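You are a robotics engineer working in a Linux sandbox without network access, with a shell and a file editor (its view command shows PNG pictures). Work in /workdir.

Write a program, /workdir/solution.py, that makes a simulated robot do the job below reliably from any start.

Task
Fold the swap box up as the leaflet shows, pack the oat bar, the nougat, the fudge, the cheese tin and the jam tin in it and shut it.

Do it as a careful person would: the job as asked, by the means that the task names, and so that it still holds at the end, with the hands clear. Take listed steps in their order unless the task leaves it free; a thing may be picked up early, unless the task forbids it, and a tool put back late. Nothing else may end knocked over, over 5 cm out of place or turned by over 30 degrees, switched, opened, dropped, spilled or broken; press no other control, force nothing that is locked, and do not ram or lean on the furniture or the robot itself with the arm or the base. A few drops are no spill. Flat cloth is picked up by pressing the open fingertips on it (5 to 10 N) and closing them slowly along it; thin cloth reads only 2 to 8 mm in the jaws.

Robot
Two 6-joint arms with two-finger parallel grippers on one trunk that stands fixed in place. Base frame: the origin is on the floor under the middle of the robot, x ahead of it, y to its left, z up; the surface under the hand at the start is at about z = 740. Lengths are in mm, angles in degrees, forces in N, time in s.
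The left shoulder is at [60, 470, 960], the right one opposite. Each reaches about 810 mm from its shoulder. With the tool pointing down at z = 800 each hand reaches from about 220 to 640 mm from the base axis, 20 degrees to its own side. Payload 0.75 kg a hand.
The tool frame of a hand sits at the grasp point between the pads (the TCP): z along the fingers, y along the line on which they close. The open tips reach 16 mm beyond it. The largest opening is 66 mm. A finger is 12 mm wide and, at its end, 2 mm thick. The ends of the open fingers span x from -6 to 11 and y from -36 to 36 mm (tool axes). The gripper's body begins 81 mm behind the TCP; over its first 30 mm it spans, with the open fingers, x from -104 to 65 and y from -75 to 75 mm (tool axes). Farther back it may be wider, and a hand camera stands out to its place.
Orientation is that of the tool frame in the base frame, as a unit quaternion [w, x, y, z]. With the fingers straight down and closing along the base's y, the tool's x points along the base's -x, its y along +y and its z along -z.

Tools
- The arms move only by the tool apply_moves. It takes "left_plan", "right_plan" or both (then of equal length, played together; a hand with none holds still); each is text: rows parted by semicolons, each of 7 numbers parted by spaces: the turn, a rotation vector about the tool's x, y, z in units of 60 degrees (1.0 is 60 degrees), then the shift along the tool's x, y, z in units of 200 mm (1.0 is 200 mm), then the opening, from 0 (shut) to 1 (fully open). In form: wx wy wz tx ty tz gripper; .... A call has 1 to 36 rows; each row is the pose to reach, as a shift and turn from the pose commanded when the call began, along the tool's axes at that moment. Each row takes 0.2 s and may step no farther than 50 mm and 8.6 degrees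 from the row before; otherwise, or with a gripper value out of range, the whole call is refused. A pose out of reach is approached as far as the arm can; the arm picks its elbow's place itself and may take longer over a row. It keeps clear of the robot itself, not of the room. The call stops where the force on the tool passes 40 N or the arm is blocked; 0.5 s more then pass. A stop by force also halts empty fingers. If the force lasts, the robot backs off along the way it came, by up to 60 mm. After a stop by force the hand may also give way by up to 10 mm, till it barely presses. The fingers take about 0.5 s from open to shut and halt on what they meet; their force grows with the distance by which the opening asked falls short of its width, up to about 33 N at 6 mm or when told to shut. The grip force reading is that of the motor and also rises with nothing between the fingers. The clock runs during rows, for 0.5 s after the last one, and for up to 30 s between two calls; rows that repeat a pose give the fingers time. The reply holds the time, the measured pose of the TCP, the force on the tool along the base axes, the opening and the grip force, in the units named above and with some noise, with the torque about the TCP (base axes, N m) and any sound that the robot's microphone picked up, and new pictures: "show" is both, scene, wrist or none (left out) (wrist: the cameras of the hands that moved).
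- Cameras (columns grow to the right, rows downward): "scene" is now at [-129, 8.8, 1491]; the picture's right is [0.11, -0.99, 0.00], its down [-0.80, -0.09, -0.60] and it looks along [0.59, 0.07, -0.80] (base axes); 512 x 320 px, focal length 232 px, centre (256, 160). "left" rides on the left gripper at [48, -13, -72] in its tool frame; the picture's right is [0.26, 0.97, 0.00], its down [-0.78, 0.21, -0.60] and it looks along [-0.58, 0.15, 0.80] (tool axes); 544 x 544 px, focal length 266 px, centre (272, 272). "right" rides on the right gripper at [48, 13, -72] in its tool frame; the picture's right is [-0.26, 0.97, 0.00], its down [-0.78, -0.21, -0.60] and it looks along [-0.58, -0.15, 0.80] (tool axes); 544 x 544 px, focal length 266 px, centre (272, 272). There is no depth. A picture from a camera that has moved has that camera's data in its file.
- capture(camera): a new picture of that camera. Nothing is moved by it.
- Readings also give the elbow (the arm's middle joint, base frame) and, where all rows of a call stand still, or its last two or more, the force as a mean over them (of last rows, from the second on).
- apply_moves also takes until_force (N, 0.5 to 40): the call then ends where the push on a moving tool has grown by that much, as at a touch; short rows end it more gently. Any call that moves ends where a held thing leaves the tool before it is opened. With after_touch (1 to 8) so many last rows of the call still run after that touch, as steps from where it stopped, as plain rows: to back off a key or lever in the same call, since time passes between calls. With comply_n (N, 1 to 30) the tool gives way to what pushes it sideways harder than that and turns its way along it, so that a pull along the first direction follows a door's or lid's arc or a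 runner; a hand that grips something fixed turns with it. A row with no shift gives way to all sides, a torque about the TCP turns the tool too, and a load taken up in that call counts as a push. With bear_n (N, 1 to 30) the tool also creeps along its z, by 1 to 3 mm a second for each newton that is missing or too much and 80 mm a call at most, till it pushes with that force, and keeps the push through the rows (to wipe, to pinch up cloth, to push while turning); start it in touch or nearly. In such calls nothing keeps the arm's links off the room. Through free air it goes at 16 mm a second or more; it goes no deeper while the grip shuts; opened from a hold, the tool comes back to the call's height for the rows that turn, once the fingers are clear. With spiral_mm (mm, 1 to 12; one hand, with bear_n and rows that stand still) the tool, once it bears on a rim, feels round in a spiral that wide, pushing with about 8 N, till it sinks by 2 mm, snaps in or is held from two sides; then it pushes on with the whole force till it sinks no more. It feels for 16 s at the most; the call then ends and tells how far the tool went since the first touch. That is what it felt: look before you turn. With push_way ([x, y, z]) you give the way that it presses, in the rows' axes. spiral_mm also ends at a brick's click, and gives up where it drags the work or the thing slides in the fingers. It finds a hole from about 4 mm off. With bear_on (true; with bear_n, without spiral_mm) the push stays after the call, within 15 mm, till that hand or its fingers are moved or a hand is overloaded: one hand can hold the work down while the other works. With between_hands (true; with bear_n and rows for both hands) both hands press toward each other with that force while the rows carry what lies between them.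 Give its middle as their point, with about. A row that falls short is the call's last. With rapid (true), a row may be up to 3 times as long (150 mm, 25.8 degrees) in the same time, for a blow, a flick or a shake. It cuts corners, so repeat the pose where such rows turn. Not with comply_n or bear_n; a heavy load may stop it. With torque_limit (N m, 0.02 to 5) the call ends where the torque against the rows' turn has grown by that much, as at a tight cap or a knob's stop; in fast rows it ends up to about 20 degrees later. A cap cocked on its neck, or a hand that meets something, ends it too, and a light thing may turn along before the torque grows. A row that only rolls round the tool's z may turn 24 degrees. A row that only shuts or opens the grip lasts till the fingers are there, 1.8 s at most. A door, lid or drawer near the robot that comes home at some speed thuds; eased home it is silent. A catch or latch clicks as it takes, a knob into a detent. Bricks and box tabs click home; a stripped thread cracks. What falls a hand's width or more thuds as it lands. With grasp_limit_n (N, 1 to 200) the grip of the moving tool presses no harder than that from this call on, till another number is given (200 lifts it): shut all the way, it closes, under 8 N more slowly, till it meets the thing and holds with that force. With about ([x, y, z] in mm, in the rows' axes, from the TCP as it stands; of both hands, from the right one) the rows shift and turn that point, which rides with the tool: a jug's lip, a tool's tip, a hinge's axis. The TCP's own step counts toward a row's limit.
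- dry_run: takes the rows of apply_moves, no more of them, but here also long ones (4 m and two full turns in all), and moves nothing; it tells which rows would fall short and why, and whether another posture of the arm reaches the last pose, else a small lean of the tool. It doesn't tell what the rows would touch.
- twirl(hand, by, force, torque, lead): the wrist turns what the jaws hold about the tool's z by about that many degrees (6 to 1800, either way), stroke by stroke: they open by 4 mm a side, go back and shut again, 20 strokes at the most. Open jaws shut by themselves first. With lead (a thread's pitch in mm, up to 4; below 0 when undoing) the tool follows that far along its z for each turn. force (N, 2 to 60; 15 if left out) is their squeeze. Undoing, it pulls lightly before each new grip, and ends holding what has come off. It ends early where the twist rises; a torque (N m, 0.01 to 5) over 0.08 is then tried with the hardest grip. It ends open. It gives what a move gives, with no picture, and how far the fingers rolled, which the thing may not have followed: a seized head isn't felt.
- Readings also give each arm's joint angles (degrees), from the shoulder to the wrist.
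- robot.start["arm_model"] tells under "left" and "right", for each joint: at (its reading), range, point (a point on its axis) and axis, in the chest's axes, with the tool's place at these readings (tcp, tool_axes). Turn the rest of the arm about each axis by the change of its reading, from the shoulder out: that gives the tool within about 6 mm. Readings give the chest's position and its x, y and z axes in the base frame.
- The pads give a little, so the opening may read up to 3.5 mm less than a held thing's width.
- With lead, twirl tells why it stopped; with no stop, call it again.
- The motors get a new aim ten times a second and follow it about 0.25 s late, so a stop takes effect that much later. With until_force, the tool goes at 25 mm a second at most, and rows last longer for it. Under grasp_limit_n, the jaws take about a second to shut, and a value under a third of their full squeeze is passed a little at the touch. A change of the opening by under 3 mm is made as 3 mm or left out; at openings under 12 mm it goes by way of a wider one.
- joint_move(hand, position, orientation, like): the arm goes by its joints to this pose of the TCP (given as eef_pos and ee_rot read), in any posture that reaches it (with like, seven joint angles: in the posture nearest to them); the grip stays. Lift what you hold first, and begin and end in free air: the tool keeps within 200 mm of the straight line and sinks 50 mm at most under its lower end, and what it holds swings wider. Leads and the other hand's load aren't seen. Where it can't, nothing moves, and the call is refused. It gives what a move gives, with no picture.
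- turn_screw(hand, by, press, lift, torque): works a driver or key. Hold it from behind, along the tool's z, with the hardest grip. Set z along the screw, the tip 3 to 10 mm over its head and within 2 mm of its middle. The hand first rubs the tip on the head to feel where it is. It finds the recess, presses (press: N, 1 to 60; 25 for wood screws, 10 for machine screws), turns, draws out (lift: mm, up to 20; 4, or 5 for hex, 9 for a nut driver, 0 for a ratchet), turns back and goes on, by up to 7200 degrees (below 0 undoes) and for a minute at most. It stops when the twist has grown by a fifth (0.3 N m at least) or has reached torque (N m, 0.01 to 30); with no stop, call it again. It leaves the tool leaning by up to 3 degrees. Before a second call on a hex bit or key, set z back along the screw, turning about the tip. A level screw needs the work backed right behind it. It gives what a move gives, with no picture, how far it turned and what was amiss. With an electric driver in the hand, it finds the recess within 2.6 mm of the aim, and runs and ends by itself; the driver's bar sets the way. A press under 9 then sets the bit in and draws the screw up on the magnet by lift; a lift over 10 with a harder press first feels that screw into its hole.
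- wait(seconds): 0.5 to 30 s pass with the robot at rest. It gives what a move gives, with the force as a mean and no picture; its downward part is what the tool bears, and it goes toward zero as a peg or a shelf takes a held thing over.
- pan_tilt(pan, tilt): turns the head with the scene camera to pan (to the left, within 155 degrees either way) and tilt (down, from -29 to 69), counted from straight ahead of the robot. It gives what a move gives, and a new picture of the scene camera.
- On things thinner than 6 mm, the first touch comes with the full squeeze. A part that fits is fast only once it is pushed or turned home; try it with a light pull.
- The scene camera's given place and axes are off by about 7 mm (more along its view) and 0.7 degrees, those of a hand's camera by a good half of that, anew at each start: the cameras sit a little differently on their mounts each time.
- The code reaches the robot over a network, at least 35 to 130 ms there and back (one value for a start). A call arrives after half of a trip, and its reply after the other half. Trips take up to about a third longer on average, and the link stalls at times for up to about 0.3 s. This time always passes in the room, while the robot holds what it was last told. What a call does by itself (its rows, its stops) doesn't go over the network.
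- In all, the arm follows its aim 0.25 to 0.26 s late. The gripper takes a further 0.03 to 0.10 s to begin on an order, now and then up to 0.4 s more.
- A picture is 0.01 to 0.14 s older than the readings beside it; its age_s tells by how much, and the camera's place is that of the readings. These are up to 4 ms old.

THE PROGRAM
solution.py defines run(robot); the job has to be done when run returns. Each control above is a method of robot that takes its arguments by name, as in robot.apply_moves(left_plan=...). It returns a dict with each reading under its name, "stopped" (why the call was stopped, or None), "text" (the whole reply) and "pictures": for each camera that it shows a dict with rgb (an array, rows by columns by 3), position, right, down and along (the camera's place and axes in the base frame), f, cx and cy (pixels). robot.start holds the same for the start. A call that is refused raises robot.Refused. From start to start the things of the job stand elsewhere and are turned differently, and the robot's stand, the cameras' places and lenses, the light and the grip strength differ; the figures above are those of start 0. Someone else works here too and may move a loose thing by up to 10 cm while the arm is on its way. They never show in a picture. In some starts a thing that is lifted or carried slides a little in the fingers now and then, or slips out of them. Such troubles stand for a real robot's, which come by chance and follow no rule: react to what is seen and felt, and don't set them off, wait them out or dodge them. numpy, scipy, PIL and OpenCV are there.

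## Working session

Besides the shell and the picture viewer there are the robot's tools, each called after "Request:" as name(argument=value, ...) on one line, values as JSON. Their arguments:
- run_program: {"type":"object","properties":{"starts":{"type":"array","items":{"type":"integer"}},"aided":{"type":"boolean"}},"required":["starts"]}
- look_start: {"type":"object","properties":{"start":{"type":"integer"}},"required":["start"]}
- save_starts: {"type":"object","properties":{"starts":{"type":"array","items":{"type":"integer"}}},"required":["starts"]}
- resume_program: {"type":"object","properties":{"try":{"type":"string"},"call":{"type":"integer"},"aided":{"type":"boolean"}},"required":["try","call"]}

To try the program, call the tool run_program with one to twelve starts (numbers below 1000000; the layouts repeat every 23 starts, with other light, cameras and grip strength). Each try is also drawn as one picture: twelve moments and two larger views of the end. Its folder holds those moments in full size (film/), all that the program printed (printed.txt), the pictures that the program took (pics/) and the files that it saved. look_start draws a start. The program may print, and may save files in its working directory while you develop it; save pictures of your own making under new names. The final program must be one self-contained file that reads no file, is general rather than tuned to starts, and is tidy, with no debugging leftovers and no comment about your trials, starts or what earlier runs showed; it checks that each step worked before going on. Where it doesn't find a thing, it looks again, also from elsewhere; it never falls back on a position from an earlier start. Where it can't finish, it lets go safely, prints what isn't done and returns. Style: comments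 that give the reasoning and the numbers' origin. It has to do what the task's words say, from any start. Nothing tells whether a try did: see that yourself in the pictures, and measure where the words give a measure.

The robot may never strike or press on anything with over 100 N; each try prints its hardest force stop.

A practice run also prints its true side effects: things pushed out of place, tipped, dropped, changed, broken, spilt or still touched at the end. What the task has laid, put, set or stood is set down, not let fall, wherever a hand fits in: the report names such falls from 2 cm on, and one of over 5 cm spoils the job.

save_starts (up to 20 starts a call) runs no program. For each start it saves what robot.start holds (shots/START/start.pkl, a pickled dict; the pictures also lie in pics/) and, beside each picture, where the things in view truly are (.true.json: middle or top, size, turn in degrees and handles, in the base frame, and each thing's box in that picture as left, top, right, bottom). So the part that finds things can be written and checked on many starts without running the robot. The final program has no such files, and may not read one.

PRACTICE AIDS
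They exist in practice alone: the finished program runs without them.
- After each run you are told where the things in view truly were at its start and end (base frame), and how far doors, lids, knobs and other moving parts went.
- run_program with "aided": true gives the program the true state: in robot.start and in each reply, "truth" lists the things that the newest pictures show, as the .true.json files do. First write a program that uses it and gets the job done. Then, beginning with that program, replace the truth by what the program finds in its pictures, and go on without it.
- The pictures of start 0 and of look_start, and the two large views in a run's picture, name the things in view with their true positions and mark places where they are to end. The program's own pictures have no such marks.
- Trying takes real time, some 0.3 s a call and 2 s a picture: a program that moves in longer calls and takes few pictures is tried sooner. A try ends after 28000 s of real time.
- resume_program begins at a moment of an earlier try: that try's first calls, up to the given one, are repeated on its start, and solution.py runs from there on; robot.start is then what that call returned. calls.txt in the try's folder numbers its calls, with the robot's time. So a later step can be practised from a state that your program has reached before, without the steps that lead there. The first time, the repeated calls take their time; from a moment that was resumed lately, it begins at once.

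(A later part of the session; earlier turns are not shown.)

```bash
cd /workdir; for i in 2 3 11; do grep -v 'look [phst][rehu][eli r]' runs/072_start$i/log.txt | grep -v ^cal | cut -c1-190; done
```

```text
== 1 @ 36
== 2 @ 51
#77 Ls N12 [52.3  0.2  1.2] [50.  -0.1  0.9] [49.2  1.1  0.7] [45.6 12.6 -2.4] r48 e[ 1  3 -3] F[-13   0 -10] w66 box [412 141  -4] Ls=15
#78 Ls N12 [42.4 20.5 -2.7] r48 e[ 2  3 -1] F[-13   1  -7] w66 box [413 141  -5] Ls=25
#79 Ls N12 [38.5 27.4 -2.8] r48 e[3 3 1] F[-15   2  -3] w66 box [413 140  -5] Ls=34
#87 look lifted d[0.5 1.6 0.1] 174/175 122/126 28/28  box [414 142  -5] Ls=12
#93 met [46.7  3.3 -1.1] e[1 2 2] F[-11   6   3] w66 box [414 142  -5] 
#94 up [18.1 32.7 -1.2] e[4 2 3] F[-12   5   2] w66 box [416 142  -5] Ls=66
#97 press [-33.5  22.5  -1.4] 150 e[-3  2  0] F[-3  2 17] w30 box [416 142  -6] Ls=147 Lbe=-28 Lfe=-28
#98 press [-37.1  16.3  -1.3] 160 e[-2  2  0] F[ 0  0 15] w29 box [416 142  -6] Ls=158 Lbe=-67 Lfe=-67
#105 look side d[1.2 1.  0.3] 179/181 137/138 34/35  box [417 144  -6] Ls=90 Lbe=-36 Lfe=-36
== 3 @ 105
#138 Rs N12 [54.8  1.1  1.6] [52.4  1.   3.2] [47.3  1.7 22.7] [46.5  8.9 31.2] r49 e[ 1 -8 -8] F[25 -6 -8] w66 box [392 138  -8] Rs=10
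#139 Rs N12 [44.3 16.8 31. ] r49 e[ 2 -8 -7] F[26 -5 -7] w66 box [391 138  -8] Rs=19
#140 Rs N12 [12.9 17.4 64.6] r22 e[-26 -40 -10] F[14 -7 -5] w66 box [392 138  -8] Rs=4
#148 look lifted d[0.8 1.1 0.4] 158/158 146/146 47/47  box [392 138  -8] 
#158 met [46.6  5.2  5.7] e[-2 -5  3] F[19 -3 -6] w66 box [392 139  -8] Rs=10
#159 up [23.7 39.1  2.8] e[ 1 -3  8] F[16 -3 -4] w66 box [390 139  -7] Rs=58
#162 press [-30.4  23.1   4.4] 149 e[ 5 -4  0] F[ 2  0 16] w31 box [390 139  -7] Rs=143 Rbe=-18 Rfe=-18
#163 press [-30.   19.7   4.3] 153 e[ 8 -4  0] F[ 0  1 24] w31 box [390 139  -7] Rs=148 Rbe=-30 Rfe=-30
#164 press [-32.6  13.1   4.4] 165 e[ 7 -4  0] F[ 0  2 27] w30 box [390 139  -7] Rs=160 Rbe=-75 Rfe=-75
#171 look side d[0.9 1.1 0.3] 166/168 139/155 47/47  box [390 140  -7] Rs=86 Rfe=-38
== 4 @ 171
== 1 @ 36
== 2 @ 69
#96 Ls N12 [56.3 -1.  -1.9] [49.  -1.4 -2.5] [48.   2.1 -4.6] [44.6 12.7 -7.3] r48 e[ 1  3 -1] F[-11  -1  -9] w66 box [421 129  -1] Ls=16
#97 Ls N12 [41.5 20.8 -7.2] r48 e[1 3 0] F[-13   0  -6] w66 box [421 129  -1] Ls=26
#98 Ls N12 [ 11.1  32.9 -15.2] r36 e[28 13  8] F[ 3  0 -4] w66 box [421 129  -1] Ls=11
#106 look lifted d[1.9 0.9 0.1] 173/174 110/110 27/28  box [422 130  -1] 
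#113 met [46.8  1.3 -0.5] e[1 1 1] F[-11   5   4] w66 box [422 130  -1] 
#114 up [18.3 31.6 -0.2] e[4 1 3] F[-10   5   2] w66 box [423 130  -2] Ls=66
#117 press [-32.9  22.3  -0.5] 150 e[-4  1  0] F[-3  3 16] w30 box [423 130  -2] Ls=146 Lbe=-28 Lfe=-28
#118 press [-36.4  15.8  -0.5] 161 e[-3  1  0] F[ 0  1 15] w29 box [423 130  -2] Ls=158 Lbe=-65 Lfe=-65
#125 look side d[2.3 1.  0.2] 180/181 131/131 27/28  box [424 131  -2] Ls=89 Lbe=-36 Lfe=-36
== 3 @ 125
#159 Rs N12 [52.  -0.2 -1.2] [49.2 -0.6  1.8] [46.7 -0.4 11.1] [46.  8. 13.] r49 e[ 1 -2 -7] F[24 -5 -6] w66 box [400 128  -4] Rs=10
#160 Rs N12 [44.1 15.8 13. ] r49 e[ 2 -2 -6] F[24 -3 -6] w66 box [400 128  -4] Rs=19
#161 Rs N12 [41.2 22.8 12.9] r50 e[ 2 -1 -4] F[23 -3 -4] w66 box [400 128  -4] Rs=28
#169 look lifted d[2.  0.8 0. ] 157/159 152/152 27/27  box [400 128  -4] Rs=9
#175 met [45.1  5.4  8.9] e[-3 -8  5] F[19 -6 -6] w66 box [400 129  -4] Rs=15
#176 up [20.7 37.5  6.9] e[-1 -6  7] F[16 -3 -4] w66 box [399 129  -3] Rs=63
#179 press [-33.6  24.2   6.5] 150 e[ 2 -6  0] F[ 1  0 15] w30 box [399 130  -3] Rs=144 Rbe=-20 Rfe=-20
#180 press [-35.7  19.6   6.4] 157 e[ 3 -6  0] F[-5  2 22] w30 box [399 130  -3] Rs=151 Rbe=-43 Rfe=-43
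#181 press [-38.8  13.4   6.5] 167 e[ 1 -6  0] F[-8  5 29] w29 box [399 130  -3] Rs=161 Rbe=-79 Rfe=-79
#188 look side d[1.9 0.4 0.3] 170/174 135/153 22/22  box [400 130  -3] Rs=90 Rfe=-41
== 4 @ 188
== 1 @ 36
== 2 @ 59
WARN LIMIT 64 right [  45.8   67.3   43.5   35.5   44.7 -134.3]
WARN LIMIT 65 right [  45.8   68.4   43.    35.9   44.3 -134.8]
WARN LIMIT 66 right [  45.8   69.2   43.9   35.5   44.4 -134.8]
WARN LIMIT 67 right [  45.8   68.4   43.    35.9   44.2 -134.9]
  ! 72 stopped in row 3 (right hand): the force on the tool passed its limit at 40 N (the readings are from after the stop); the commanded pose is now the me
FAIL 3 stopped
#91 Ls N12 [52.1 -0.4 -0.7] [46.3 -0.1 -4.4] [ 42.4   0.4 -11.6] [ 35.4  10.  -20.5] r45 e[ 4  9 -5] F[-10  -1  -8] w66 box [443 145  -9] Ls=12
#92 Ls N12 [ 33.3  17.1 -20.6] r45 e[ 4  9 -4] F[-12   2  -9] w66 box [444 145  -9] Ls=21
#93 Ls N12 [ 30.7  22.9 -20.4] r46 e[ 4  9 -3] F[-14   3  -6] w66 box [444 145  -9] Ls=28
#101 look lifted d[0.7 1.5 0.5] 143/143 129/129 53/53  box [447 147 -10] Ls=10
#107 met [46.6  0.1 -1.1] e[1 1 0] F[-13   5   4] w66 box [448 147 -10] 
#108 up [17.9 30.9 -3. ] e[3 3 2] F[-13   5   3] w66 box [452 147 -12] Ls=61
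#111 press [-34.   21.6  -1.3] 151 e[-2  1  0] F[-6  4 16] w30 box [453 147 -12] Ls=144 Lbe=-22 Lfe=-22
#112 press [-35.7  18.6  -1.2] 156 e[-3  1  0] F[-3  2 20] w31 box [453 147 -12] Ls=150 Lbe=-39 Lfe=-39
#113 press [-38.8  12.7  -1. ] 166 e[-1  1  0] F[-4  4 29] w31 box [453 147 -12] Ls=161 Lbe=-78 Lfe=-78
#120 look side d[1.4 1.4 0.5] 159/159 144/144 46/46  box [454 149 -12] Ls=89 Lbe=-40 Lfe=-40
== 3 @ 120
WARN LIMIT 150 left [-32.4  67.1  38.4 -30.5  75.5 -98.7]
#154 Rs N12 [56.6  0.5  1.6] [55.3  0.3  2.1] [47.8  0.7 30.1] [30.8  3.8 64.5] r32 e[-14 -32 -12] F[19 -8 -6] w66 box [400 130 -17] 
#162 look lifted d[1.  0.1 0.3] 157/157 156/157 56/56  box [401 131 -17] 
WARN LIMIT 181 left [-30.4  67.2  39.2 -30.7  74.6 -97.6]
#188 Rs N13 [54.6  0.5 -0.3] [53.7  0.3  0.2] [47.6  0.6 21.9] [47.8  4.  26.2] r49 e[  2  -4 -12] F[26 -3 -8] w66 box [399 130 -17] Rs=4
#189 Rs N13 [46.1 13.  26. ] r49 e[  3  -4 -10] F[30 -4 -7] w66 box [399 130 -17] Rs=15
#190 Rs N13 [44.3 18.9 25.9] r49 e[ 4 -4 -9] F[29 -4 -6] w66 box [399 130 -17] Rs=22
#198 look lifted d[1.4 0.1 0.4] 158/158 151/152 53/55  box [399 131 -17] Rs=6
WARN LIMIT 199 left [ -28.4   68.6   30.9  -21.3   85.8 -100.7]
WARN LIMIT 200 left [ -28.4   68.8   31.   -21.2   85.8 -100.7]
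WARN LIMIT 201 left [ -28.4   70.1   30.9  -21.2   84.7 -100.3]
WARN LIMIT 203 left [ -28.9   67.2   32.6  -21.4   84.1 -100.1]
#204 met [47.2  6.5 10.4] e[ -2 -10   5] F[24 -5 -6] w66 box [399 131 -17] Rs=9
#205 up [23.4 39.6  2.8] e[ 2 -3  8] F[20 -2 -4] w66 box [396 135 -15] Rs=53
#208 press [-40.6   2.5   2.1] -177 e[-5 -2  0] F[-12   6  25] w31 box [396 135 -15] Rs=23
#209 press [-41.1   2.7   1.9] -178 e[-3 -2  0] F[-11   4  23] w30 box [397 135 -15] 
#210 press [-40.9   2.5   1.8] -177 e[-2 -2  0] F[-11   5  29] w30 box [397 135 -15] 
#217 look side d[0.9 0.  0.6] 153/153 150/151 54/54  box [397 135 -15] 
WARN LIMIT 236 left [ -27.9   67.3   36.6  -22.    81.4 -101. ]
#239 met [41.3 11.8 16.2] e[ -4 -16   3] F[22 -6 -5] w66 box [399 131 -15] Rs=27
#240 up [20.2 34.2 16.1] e[ -3 -15   4] F[18 -5 -6] w66 box [399 131 -15] Rs=65
#243 press [-31.3  22.9   9.7] 150 e[ 4 -9  0] F[-1  0 17] w31 box [397 132 -13] Rs=142 Rbe=-17 Rfe=-17
#244 press [-32.5  19.5   9.6] 155 e[ 6 -9  0] F[-6  1 24] w30 box [397 132 -13] Rs=148 Rbe=-32 Rfe=-32
#245 press [-35.8  12.7   9.6] 167 e[ 4 -9  0] F[-5  1 29] w30 box [397 132 -14] Rs=161 Rbe=-77 Rfe=-77
#252 look side d[1.  0.5 0.4] 155/160 145/160 54/54  box [397 133 -13] Rs=86 Rfe=-39
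== 4 @ 252
```

```bash
cd /workdir; ls; wc -l *.py
```

```text
__pycache__
arm.py
chain.py
cn.py
ctl.py
eye.py
fake.py
fit.py
full.py
geo.py
hist.py
job.py
lib.py
lidchain.py
lidh.py
model.py
mont.py
old
opt.py
pics
resume.txt
runs
shots
solution.py
start0
vis.py
  122 arm.py
   27 chain.py
    7 cn.py
  112 ctl.py
  179 eye.py
   60 fake.py
   27 fit.py
   26 full.py
   16 geo.py
   10 hist.py
  304 job.py
  120 lib.py
   19 lidchain.py
   11 lidh.py
   32 model.py
   14 mont.py
   28 opt.py
   31 solution.py
   24 vis.py
 1169 total
```

```bash
cd /workdir; cat arm.py; cat solution.py
```

```text
from lib import *
import copy,geo,re
Z=np.array([0,0,1.])
LAG_UP=np.array([-.13,.25,-.04,-.23,-.24,-.23]); LAG_DN=np.array([.12,1.68,.92,.23,.27,.25])
KP=np.array([60,400,400,90,150,60.])
class Fail(Exception): pass
def log(*a):
    if __import__('os').getcwd()=='/tmp/fk': return print(*a)
    with open('log.txt','a') as f: print(*a,file=f)
def lag(q,d,press=0):
    re=np.sin(np.radians(q[1]+OFF))*1.02; rw=np.sin(np.radians(q[1]+q[2]))
    up=LAG_UP.copy(); dn=LAG_DN.copy(); up[1]=.2+.1*re; dn[1]=.07+1.35*re+1.13*rw; dn[2]=.07+.9*rw
    dn[1:3]=up[1:3]+(dn-up)[1:3]*np.clip(1-press/22,0,1)
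    return (up+dn)/2+(up-dn)/2*d
def near(h,p,R,q0):
    best=None
    for f in (False,True):
        q=ik(h,p,R,f)
        if q is None: raise Fail(f'unreachable {h} {p}')
        q[[3,5]]+=360*np.round((q0[[3,5]]-q[[3,5]])/360)
        if best is None or np.abs(q-q0).sum()<np.abs(best-q0).sum(): best=q
    return best
def at(tip,R,w=0,f=0): return np.array(tip,float)-R@np.array([0,f*w/2,16.]),R,w
def between(a,b,step,turn):
    rv=Rot.from_matrix(a[1].T@b[1]).as_rotvec()
    n=max(1,int(np.ceil(max(np.linalg.norm(b[0]-a[0])/step,np.degrees(np.linalg.norm(rv))/turn))))
    return [(a[0]+(b[0]-a[0])*k/n,a[1]@Rot.from_rotvec(rv*k/n).as_matrix(),a[2]+(b[2]-a[2])*k/n if n>1 and b[2]>0 else b[2]) for k in range(1,n+1)]
STAY=(None,None,None)
class Arm:
    def __init__(s,bot,h): s.b=bot; s.h=h; s.limit=200; s.reset(); s.way=np.zeros(6)
    def reset(s): s.want=(s.p,s.R,min(66,s.w)); s.cmd=(*s.read,min(66,s.w)); s.load=np.zeros(3)
    read=property(lambda s:(np.array(s.b.last[s.h+'_eef_pos'],float),q2R(s.b.last[s.h+'_ee_rot'])))
    dq=property(lambda s:s.b.mem['calib'][s.h][:6])
    base=property(lambda s:s.b.mem['calib'][s.h][6:9])
    p=property(lambda s:fk(s.h,s.q+s.dq)[0]+s.base)
    R=property(lambda s:fk(s.h,s.q+s.dq)[1])
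    def joints(s,p,R,q0): return near(s.h,p-s.base,R,q0+s.dq)-s.dq
    F=property(lambda s:np.array(s.b.last[s.h+'_force'],float))
    w=property(lambda s:s.b.last[s.h+'_grip_width'])
    def tip(s,f=0): return s.p+s.R@[0,f*s.w/2,16]
    @property
    def q(s):
        j=s.b.last[s.h+'_joint angles']; k=-SIDE[s.h]
        return near(s.h,*s.read,np.array([k*j[0],j[1],j[3],k*j[4],j[5],k*j[6]]))
    def go(s,*poses,step=30,turn=7,load=None,limit=None,**kw):
        path=[s.want]
        for pose in poses or [STAY]:
            path+=between(path[-1],[o if n is None else n for o,n in zip(path[-1],pose)],step,turn)
        load=s.load if load is None else np.array(load,float)+np.zeros(3)
        ramp=3 if np.abs(load-s.load).max()>3 else 1
        path=path[1:]+[path[-1]]*(ramp+1-len(path))
        if s.gap(path)<min(0,s.gap([s.want])-2): raise Fail('hands')
        q0=s.joints(*s.want[:2],s.q); cmds=[s.cmd]; lim=None; way=s.way
        for i,(p,R,w) in enumerate(path):
            q=s.joints(p,R,q0); way=np.clip(way+(q-q0)/.15,-1,1); q0=q
            F=s.load+(load-s.load)*min(1,(i+1)/ramp)
            aim=lambda F:q-lag(q,way,-F[2])+np.degrees(fk(s.h,q,True)[:3].T@F/KP)
            qc=aim(F); pc,Rc=fk(s.h,qc); dz=0
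            if 'bear_n' in kw: dz=pc[2]-fk(s.h,aim(np.r_[F[:2],s.load[2]]))[0][2]
            if qc[1]>67 or qc[2]<13 or abs(qc[5])>170 or abs(qc[3])>170 or qc[4]>121: lim=qc
            cmds+=between(cmds[-1],(pc-Z*dz,Rc,w),48,8.4)
        if lim is not None: log('WARN LIMIT',s.b.n,s.h,lim)
        s.want=path[-1]; s.load=load; s.way=way
        if limit: kw['grasp_limit_n']=s.limit=limit
        i=1
        while i<len(cmds):
            p0,R0,_=s.cmd; part=cmds[i:i+36]; s.cmd=part[-1]
            if 'bear_n' in kw: kw['push_way']=list(R0.T@-Z)
            kw[s.h+'_plan']=';'.join(' '.join('%.5f'%v for v in [*np.degrees(Rot.from_matrix(R0.T@R).as_rotvec())/60,*R0.T@(p-p0)/200,np.clip(w/66,0,1)]) for p,R,w in part)
            k=s.b.call('apply_moves',**kw) or len(part); s.cmd=part[k-1]; i+=k
        if 'bear_n' in kw: s.cmd=(s.cmd[0]+Z*dz,*s.cmd[1:]); s.sync()
        s.b.save()
    other=property(lambda s:s.b.R if s is s.b.L else s.b.L)
    def gap(s,path):
        o=s.other; O=geo.spheres(o.h,o.p,o.R,o.w/66)
        return min(geo.gap(geo.spheres(s.h,p,R,w/66),O) for p,R,w in path)
    def sync(s):
        d=Z*(s.p[2]-s.want[0][2]); s.want=(s.want[0]+d,*s.want[1:]); s.cmd=(s.cmd[0]+d,*s.cmd[1:])
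    def bear(s,n,*poses,side=0,settle=6,**kw):
        s.go(*poses,*[STAY]*settle,load=np.array(side)-Z*n,bear_n=n,**kw)
    def land(s,n=4):
        for i in range(5):
            z=s.p[2]; s.bear(n,settle=9 if i==0 else 4)
            if abs(s.p[2]-z)<.3: return
    def drive(s,*poses,tol=4,most=25,**kw):
        """go, then lean on what resists till the tool is there"""
        s.go(*poses,**kw)
        for i in range(3):
            e=s.want[0]-s.p
            if np.linalg.norm(e)<tol: break
            J=fk(s.h,s.q,True)[:3]; F=s.load+.7*np.linalg.solve(J/KP@J.T,e/1000)
            s.go(load=F*min(1,most/np.linalg.norm(F)))
    def by(s,d,**kw): s.go((s.want[0]+d,None,None),**kw)
    def jump(s,p,R,w=None):
        q1=ik(s.h,p,R); q0=near(s.h,*s.want[:2],s.q)
        if q1 is None: raise Fail('unreachable')
        n=int(np.abs(q1-q0).max()/15)+1; low=min(p[2],s.want[0][2]); way=[fk(s.h,q0+(q1-q0)*k/n) for k in range(1,n+1)]
        s.go(*[(np.r_[a[:2],max(a[2],low)],b,w) for a,b in way],step=45,turn=8,load=0)
        s.cmd=(s.cmd[0]+s.p-s.want[0],*s.cmd[1:])
class Bot:
    def __init__(s,robot):
        s.n=0; s.r=robot; s.last=robot.start; s.hist={}; s.mem={'calib':{'scene':np.zeros(6),'left':np.zeros(15),'right':np.zeros(15)},'tan':{}}; s.L=Arm(s,'left'); s.R=Arm(s,'right')
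        if robot.start['t']>0:
            rs=open('/workdir/resume.txt').read().split(); st=pickle.load(open(rs[0]+'/state.pkl','rb'))
            k=min(st,key=lambda k:abs(st[k]['t']-robot.start['t'])); s.n=k
            for a in (s.L,s.R): a.want,a.cmd,a.way,a.load=st[k][a.h]
            s.hist={i:v for i,v in st.items() if i<=k}; s.mem=copy.deepcopy(st[k]['mem'])
            if rs[1:]: s.mem['done']=float(rs[1])
    def call(s,name,**kw):
        s.last=getattr(s.r,name)(**kw); s.n+=1
        if extra(s.last): log('  !',s.n,extra(s.last)[:150])
        m=re.search(r'row (\d+):.*?short by ([\d.]+) mm and ([\d.]+) deg',s.last['text'])
        if m and not s.last['stopped'] and float(m[2])<3 and float(m[3])<7: return int(m[1])
        if s.last['stopped'] or 'out of reach' in s.last['text']:
            s.L.reset(); s.R.reset(); s.save(); raise Fail('stopped')
    def save(s):
        s.hist[s.n]=copy.deepcopy({'t':s.last['t'],'mem':s.mem,'read':{k:v for k,v in s.last.items() if k not in('pictures','text')},**{a.h:(a.want,a.cmd,a.way,a.load) for a in(s.L,s.R)}})
    def dump(s): pickle.dump(s.hist,open('state.pkl','wb'))
    def snap(s,*cams):
        for c in cams: r=s.r.capture(camera=c)
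        if 'truth' in r: s.last['truth']=r['truth']
        return r
import sys,os; sys.path.insert(0,'/workdir')
from job import *
def run(robot):
    j=Job(robot); L,R=j.L,j.R
    H1=(R,0,-58,40,90,-70); H2=(L,5,-20,30,-92,-50); H3=(R,0,45,32,75,0)
    def s1(): j.calibrate()
    def s2(): j.hold(*H1); j.look('held'); j.shift(R,(0,0),(412,128)); j.turn()
    def side(su):
        k={-1:'Ls',1:'Rs'}[su]
        for i in range(4):
            j.hold(R,-8*su,-58,40,90,70*su); j.shift(R,(0,0),({-1:412,1:395}[su],128)); j.look('pre',L)
            if j.ang[k]>70: break
            if j.ang[k]<4:
                got=j.edge(L,k,(su*101.5,-15),(su,0),49,-su,12+i,{-1:0,1:27}[su]); j.look('lifted',L,**{k:(0,30)})
                if got<22: continue
            j.crease(k,(su*101.5,35),(su,0),-su,{-1:0,1:18}[su]); j.look('side',L,**{k:(0,100),k[0]+'fe':(-60,10),k[0]+'be':(-60,10)})
            if j.ang[k]>70 or j.fake: break
        else: raise Fail('lift')
    def s3(): side(-1)
    def s4(): side(1)
    try:
      for k,f in enumerate([s1,s2,s3,s4],1):
        if j.m.get('done',0)>=k: continue
        for attempt in range(3):
            try: f(); break
            except Fail as e:
                print('FAIL',k,e,'@',j.b.n); log('FAIL',k,e)
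                if attempt==2 or str(e)!='stopped': return
                j.recover()
        j.m['done']=k; j.b.save(); log('==',k,'@',j.b.n)
    finally: j.b.dump(); print({k:round(v) for k,v in j.true.items() if abs(v)>2})
```

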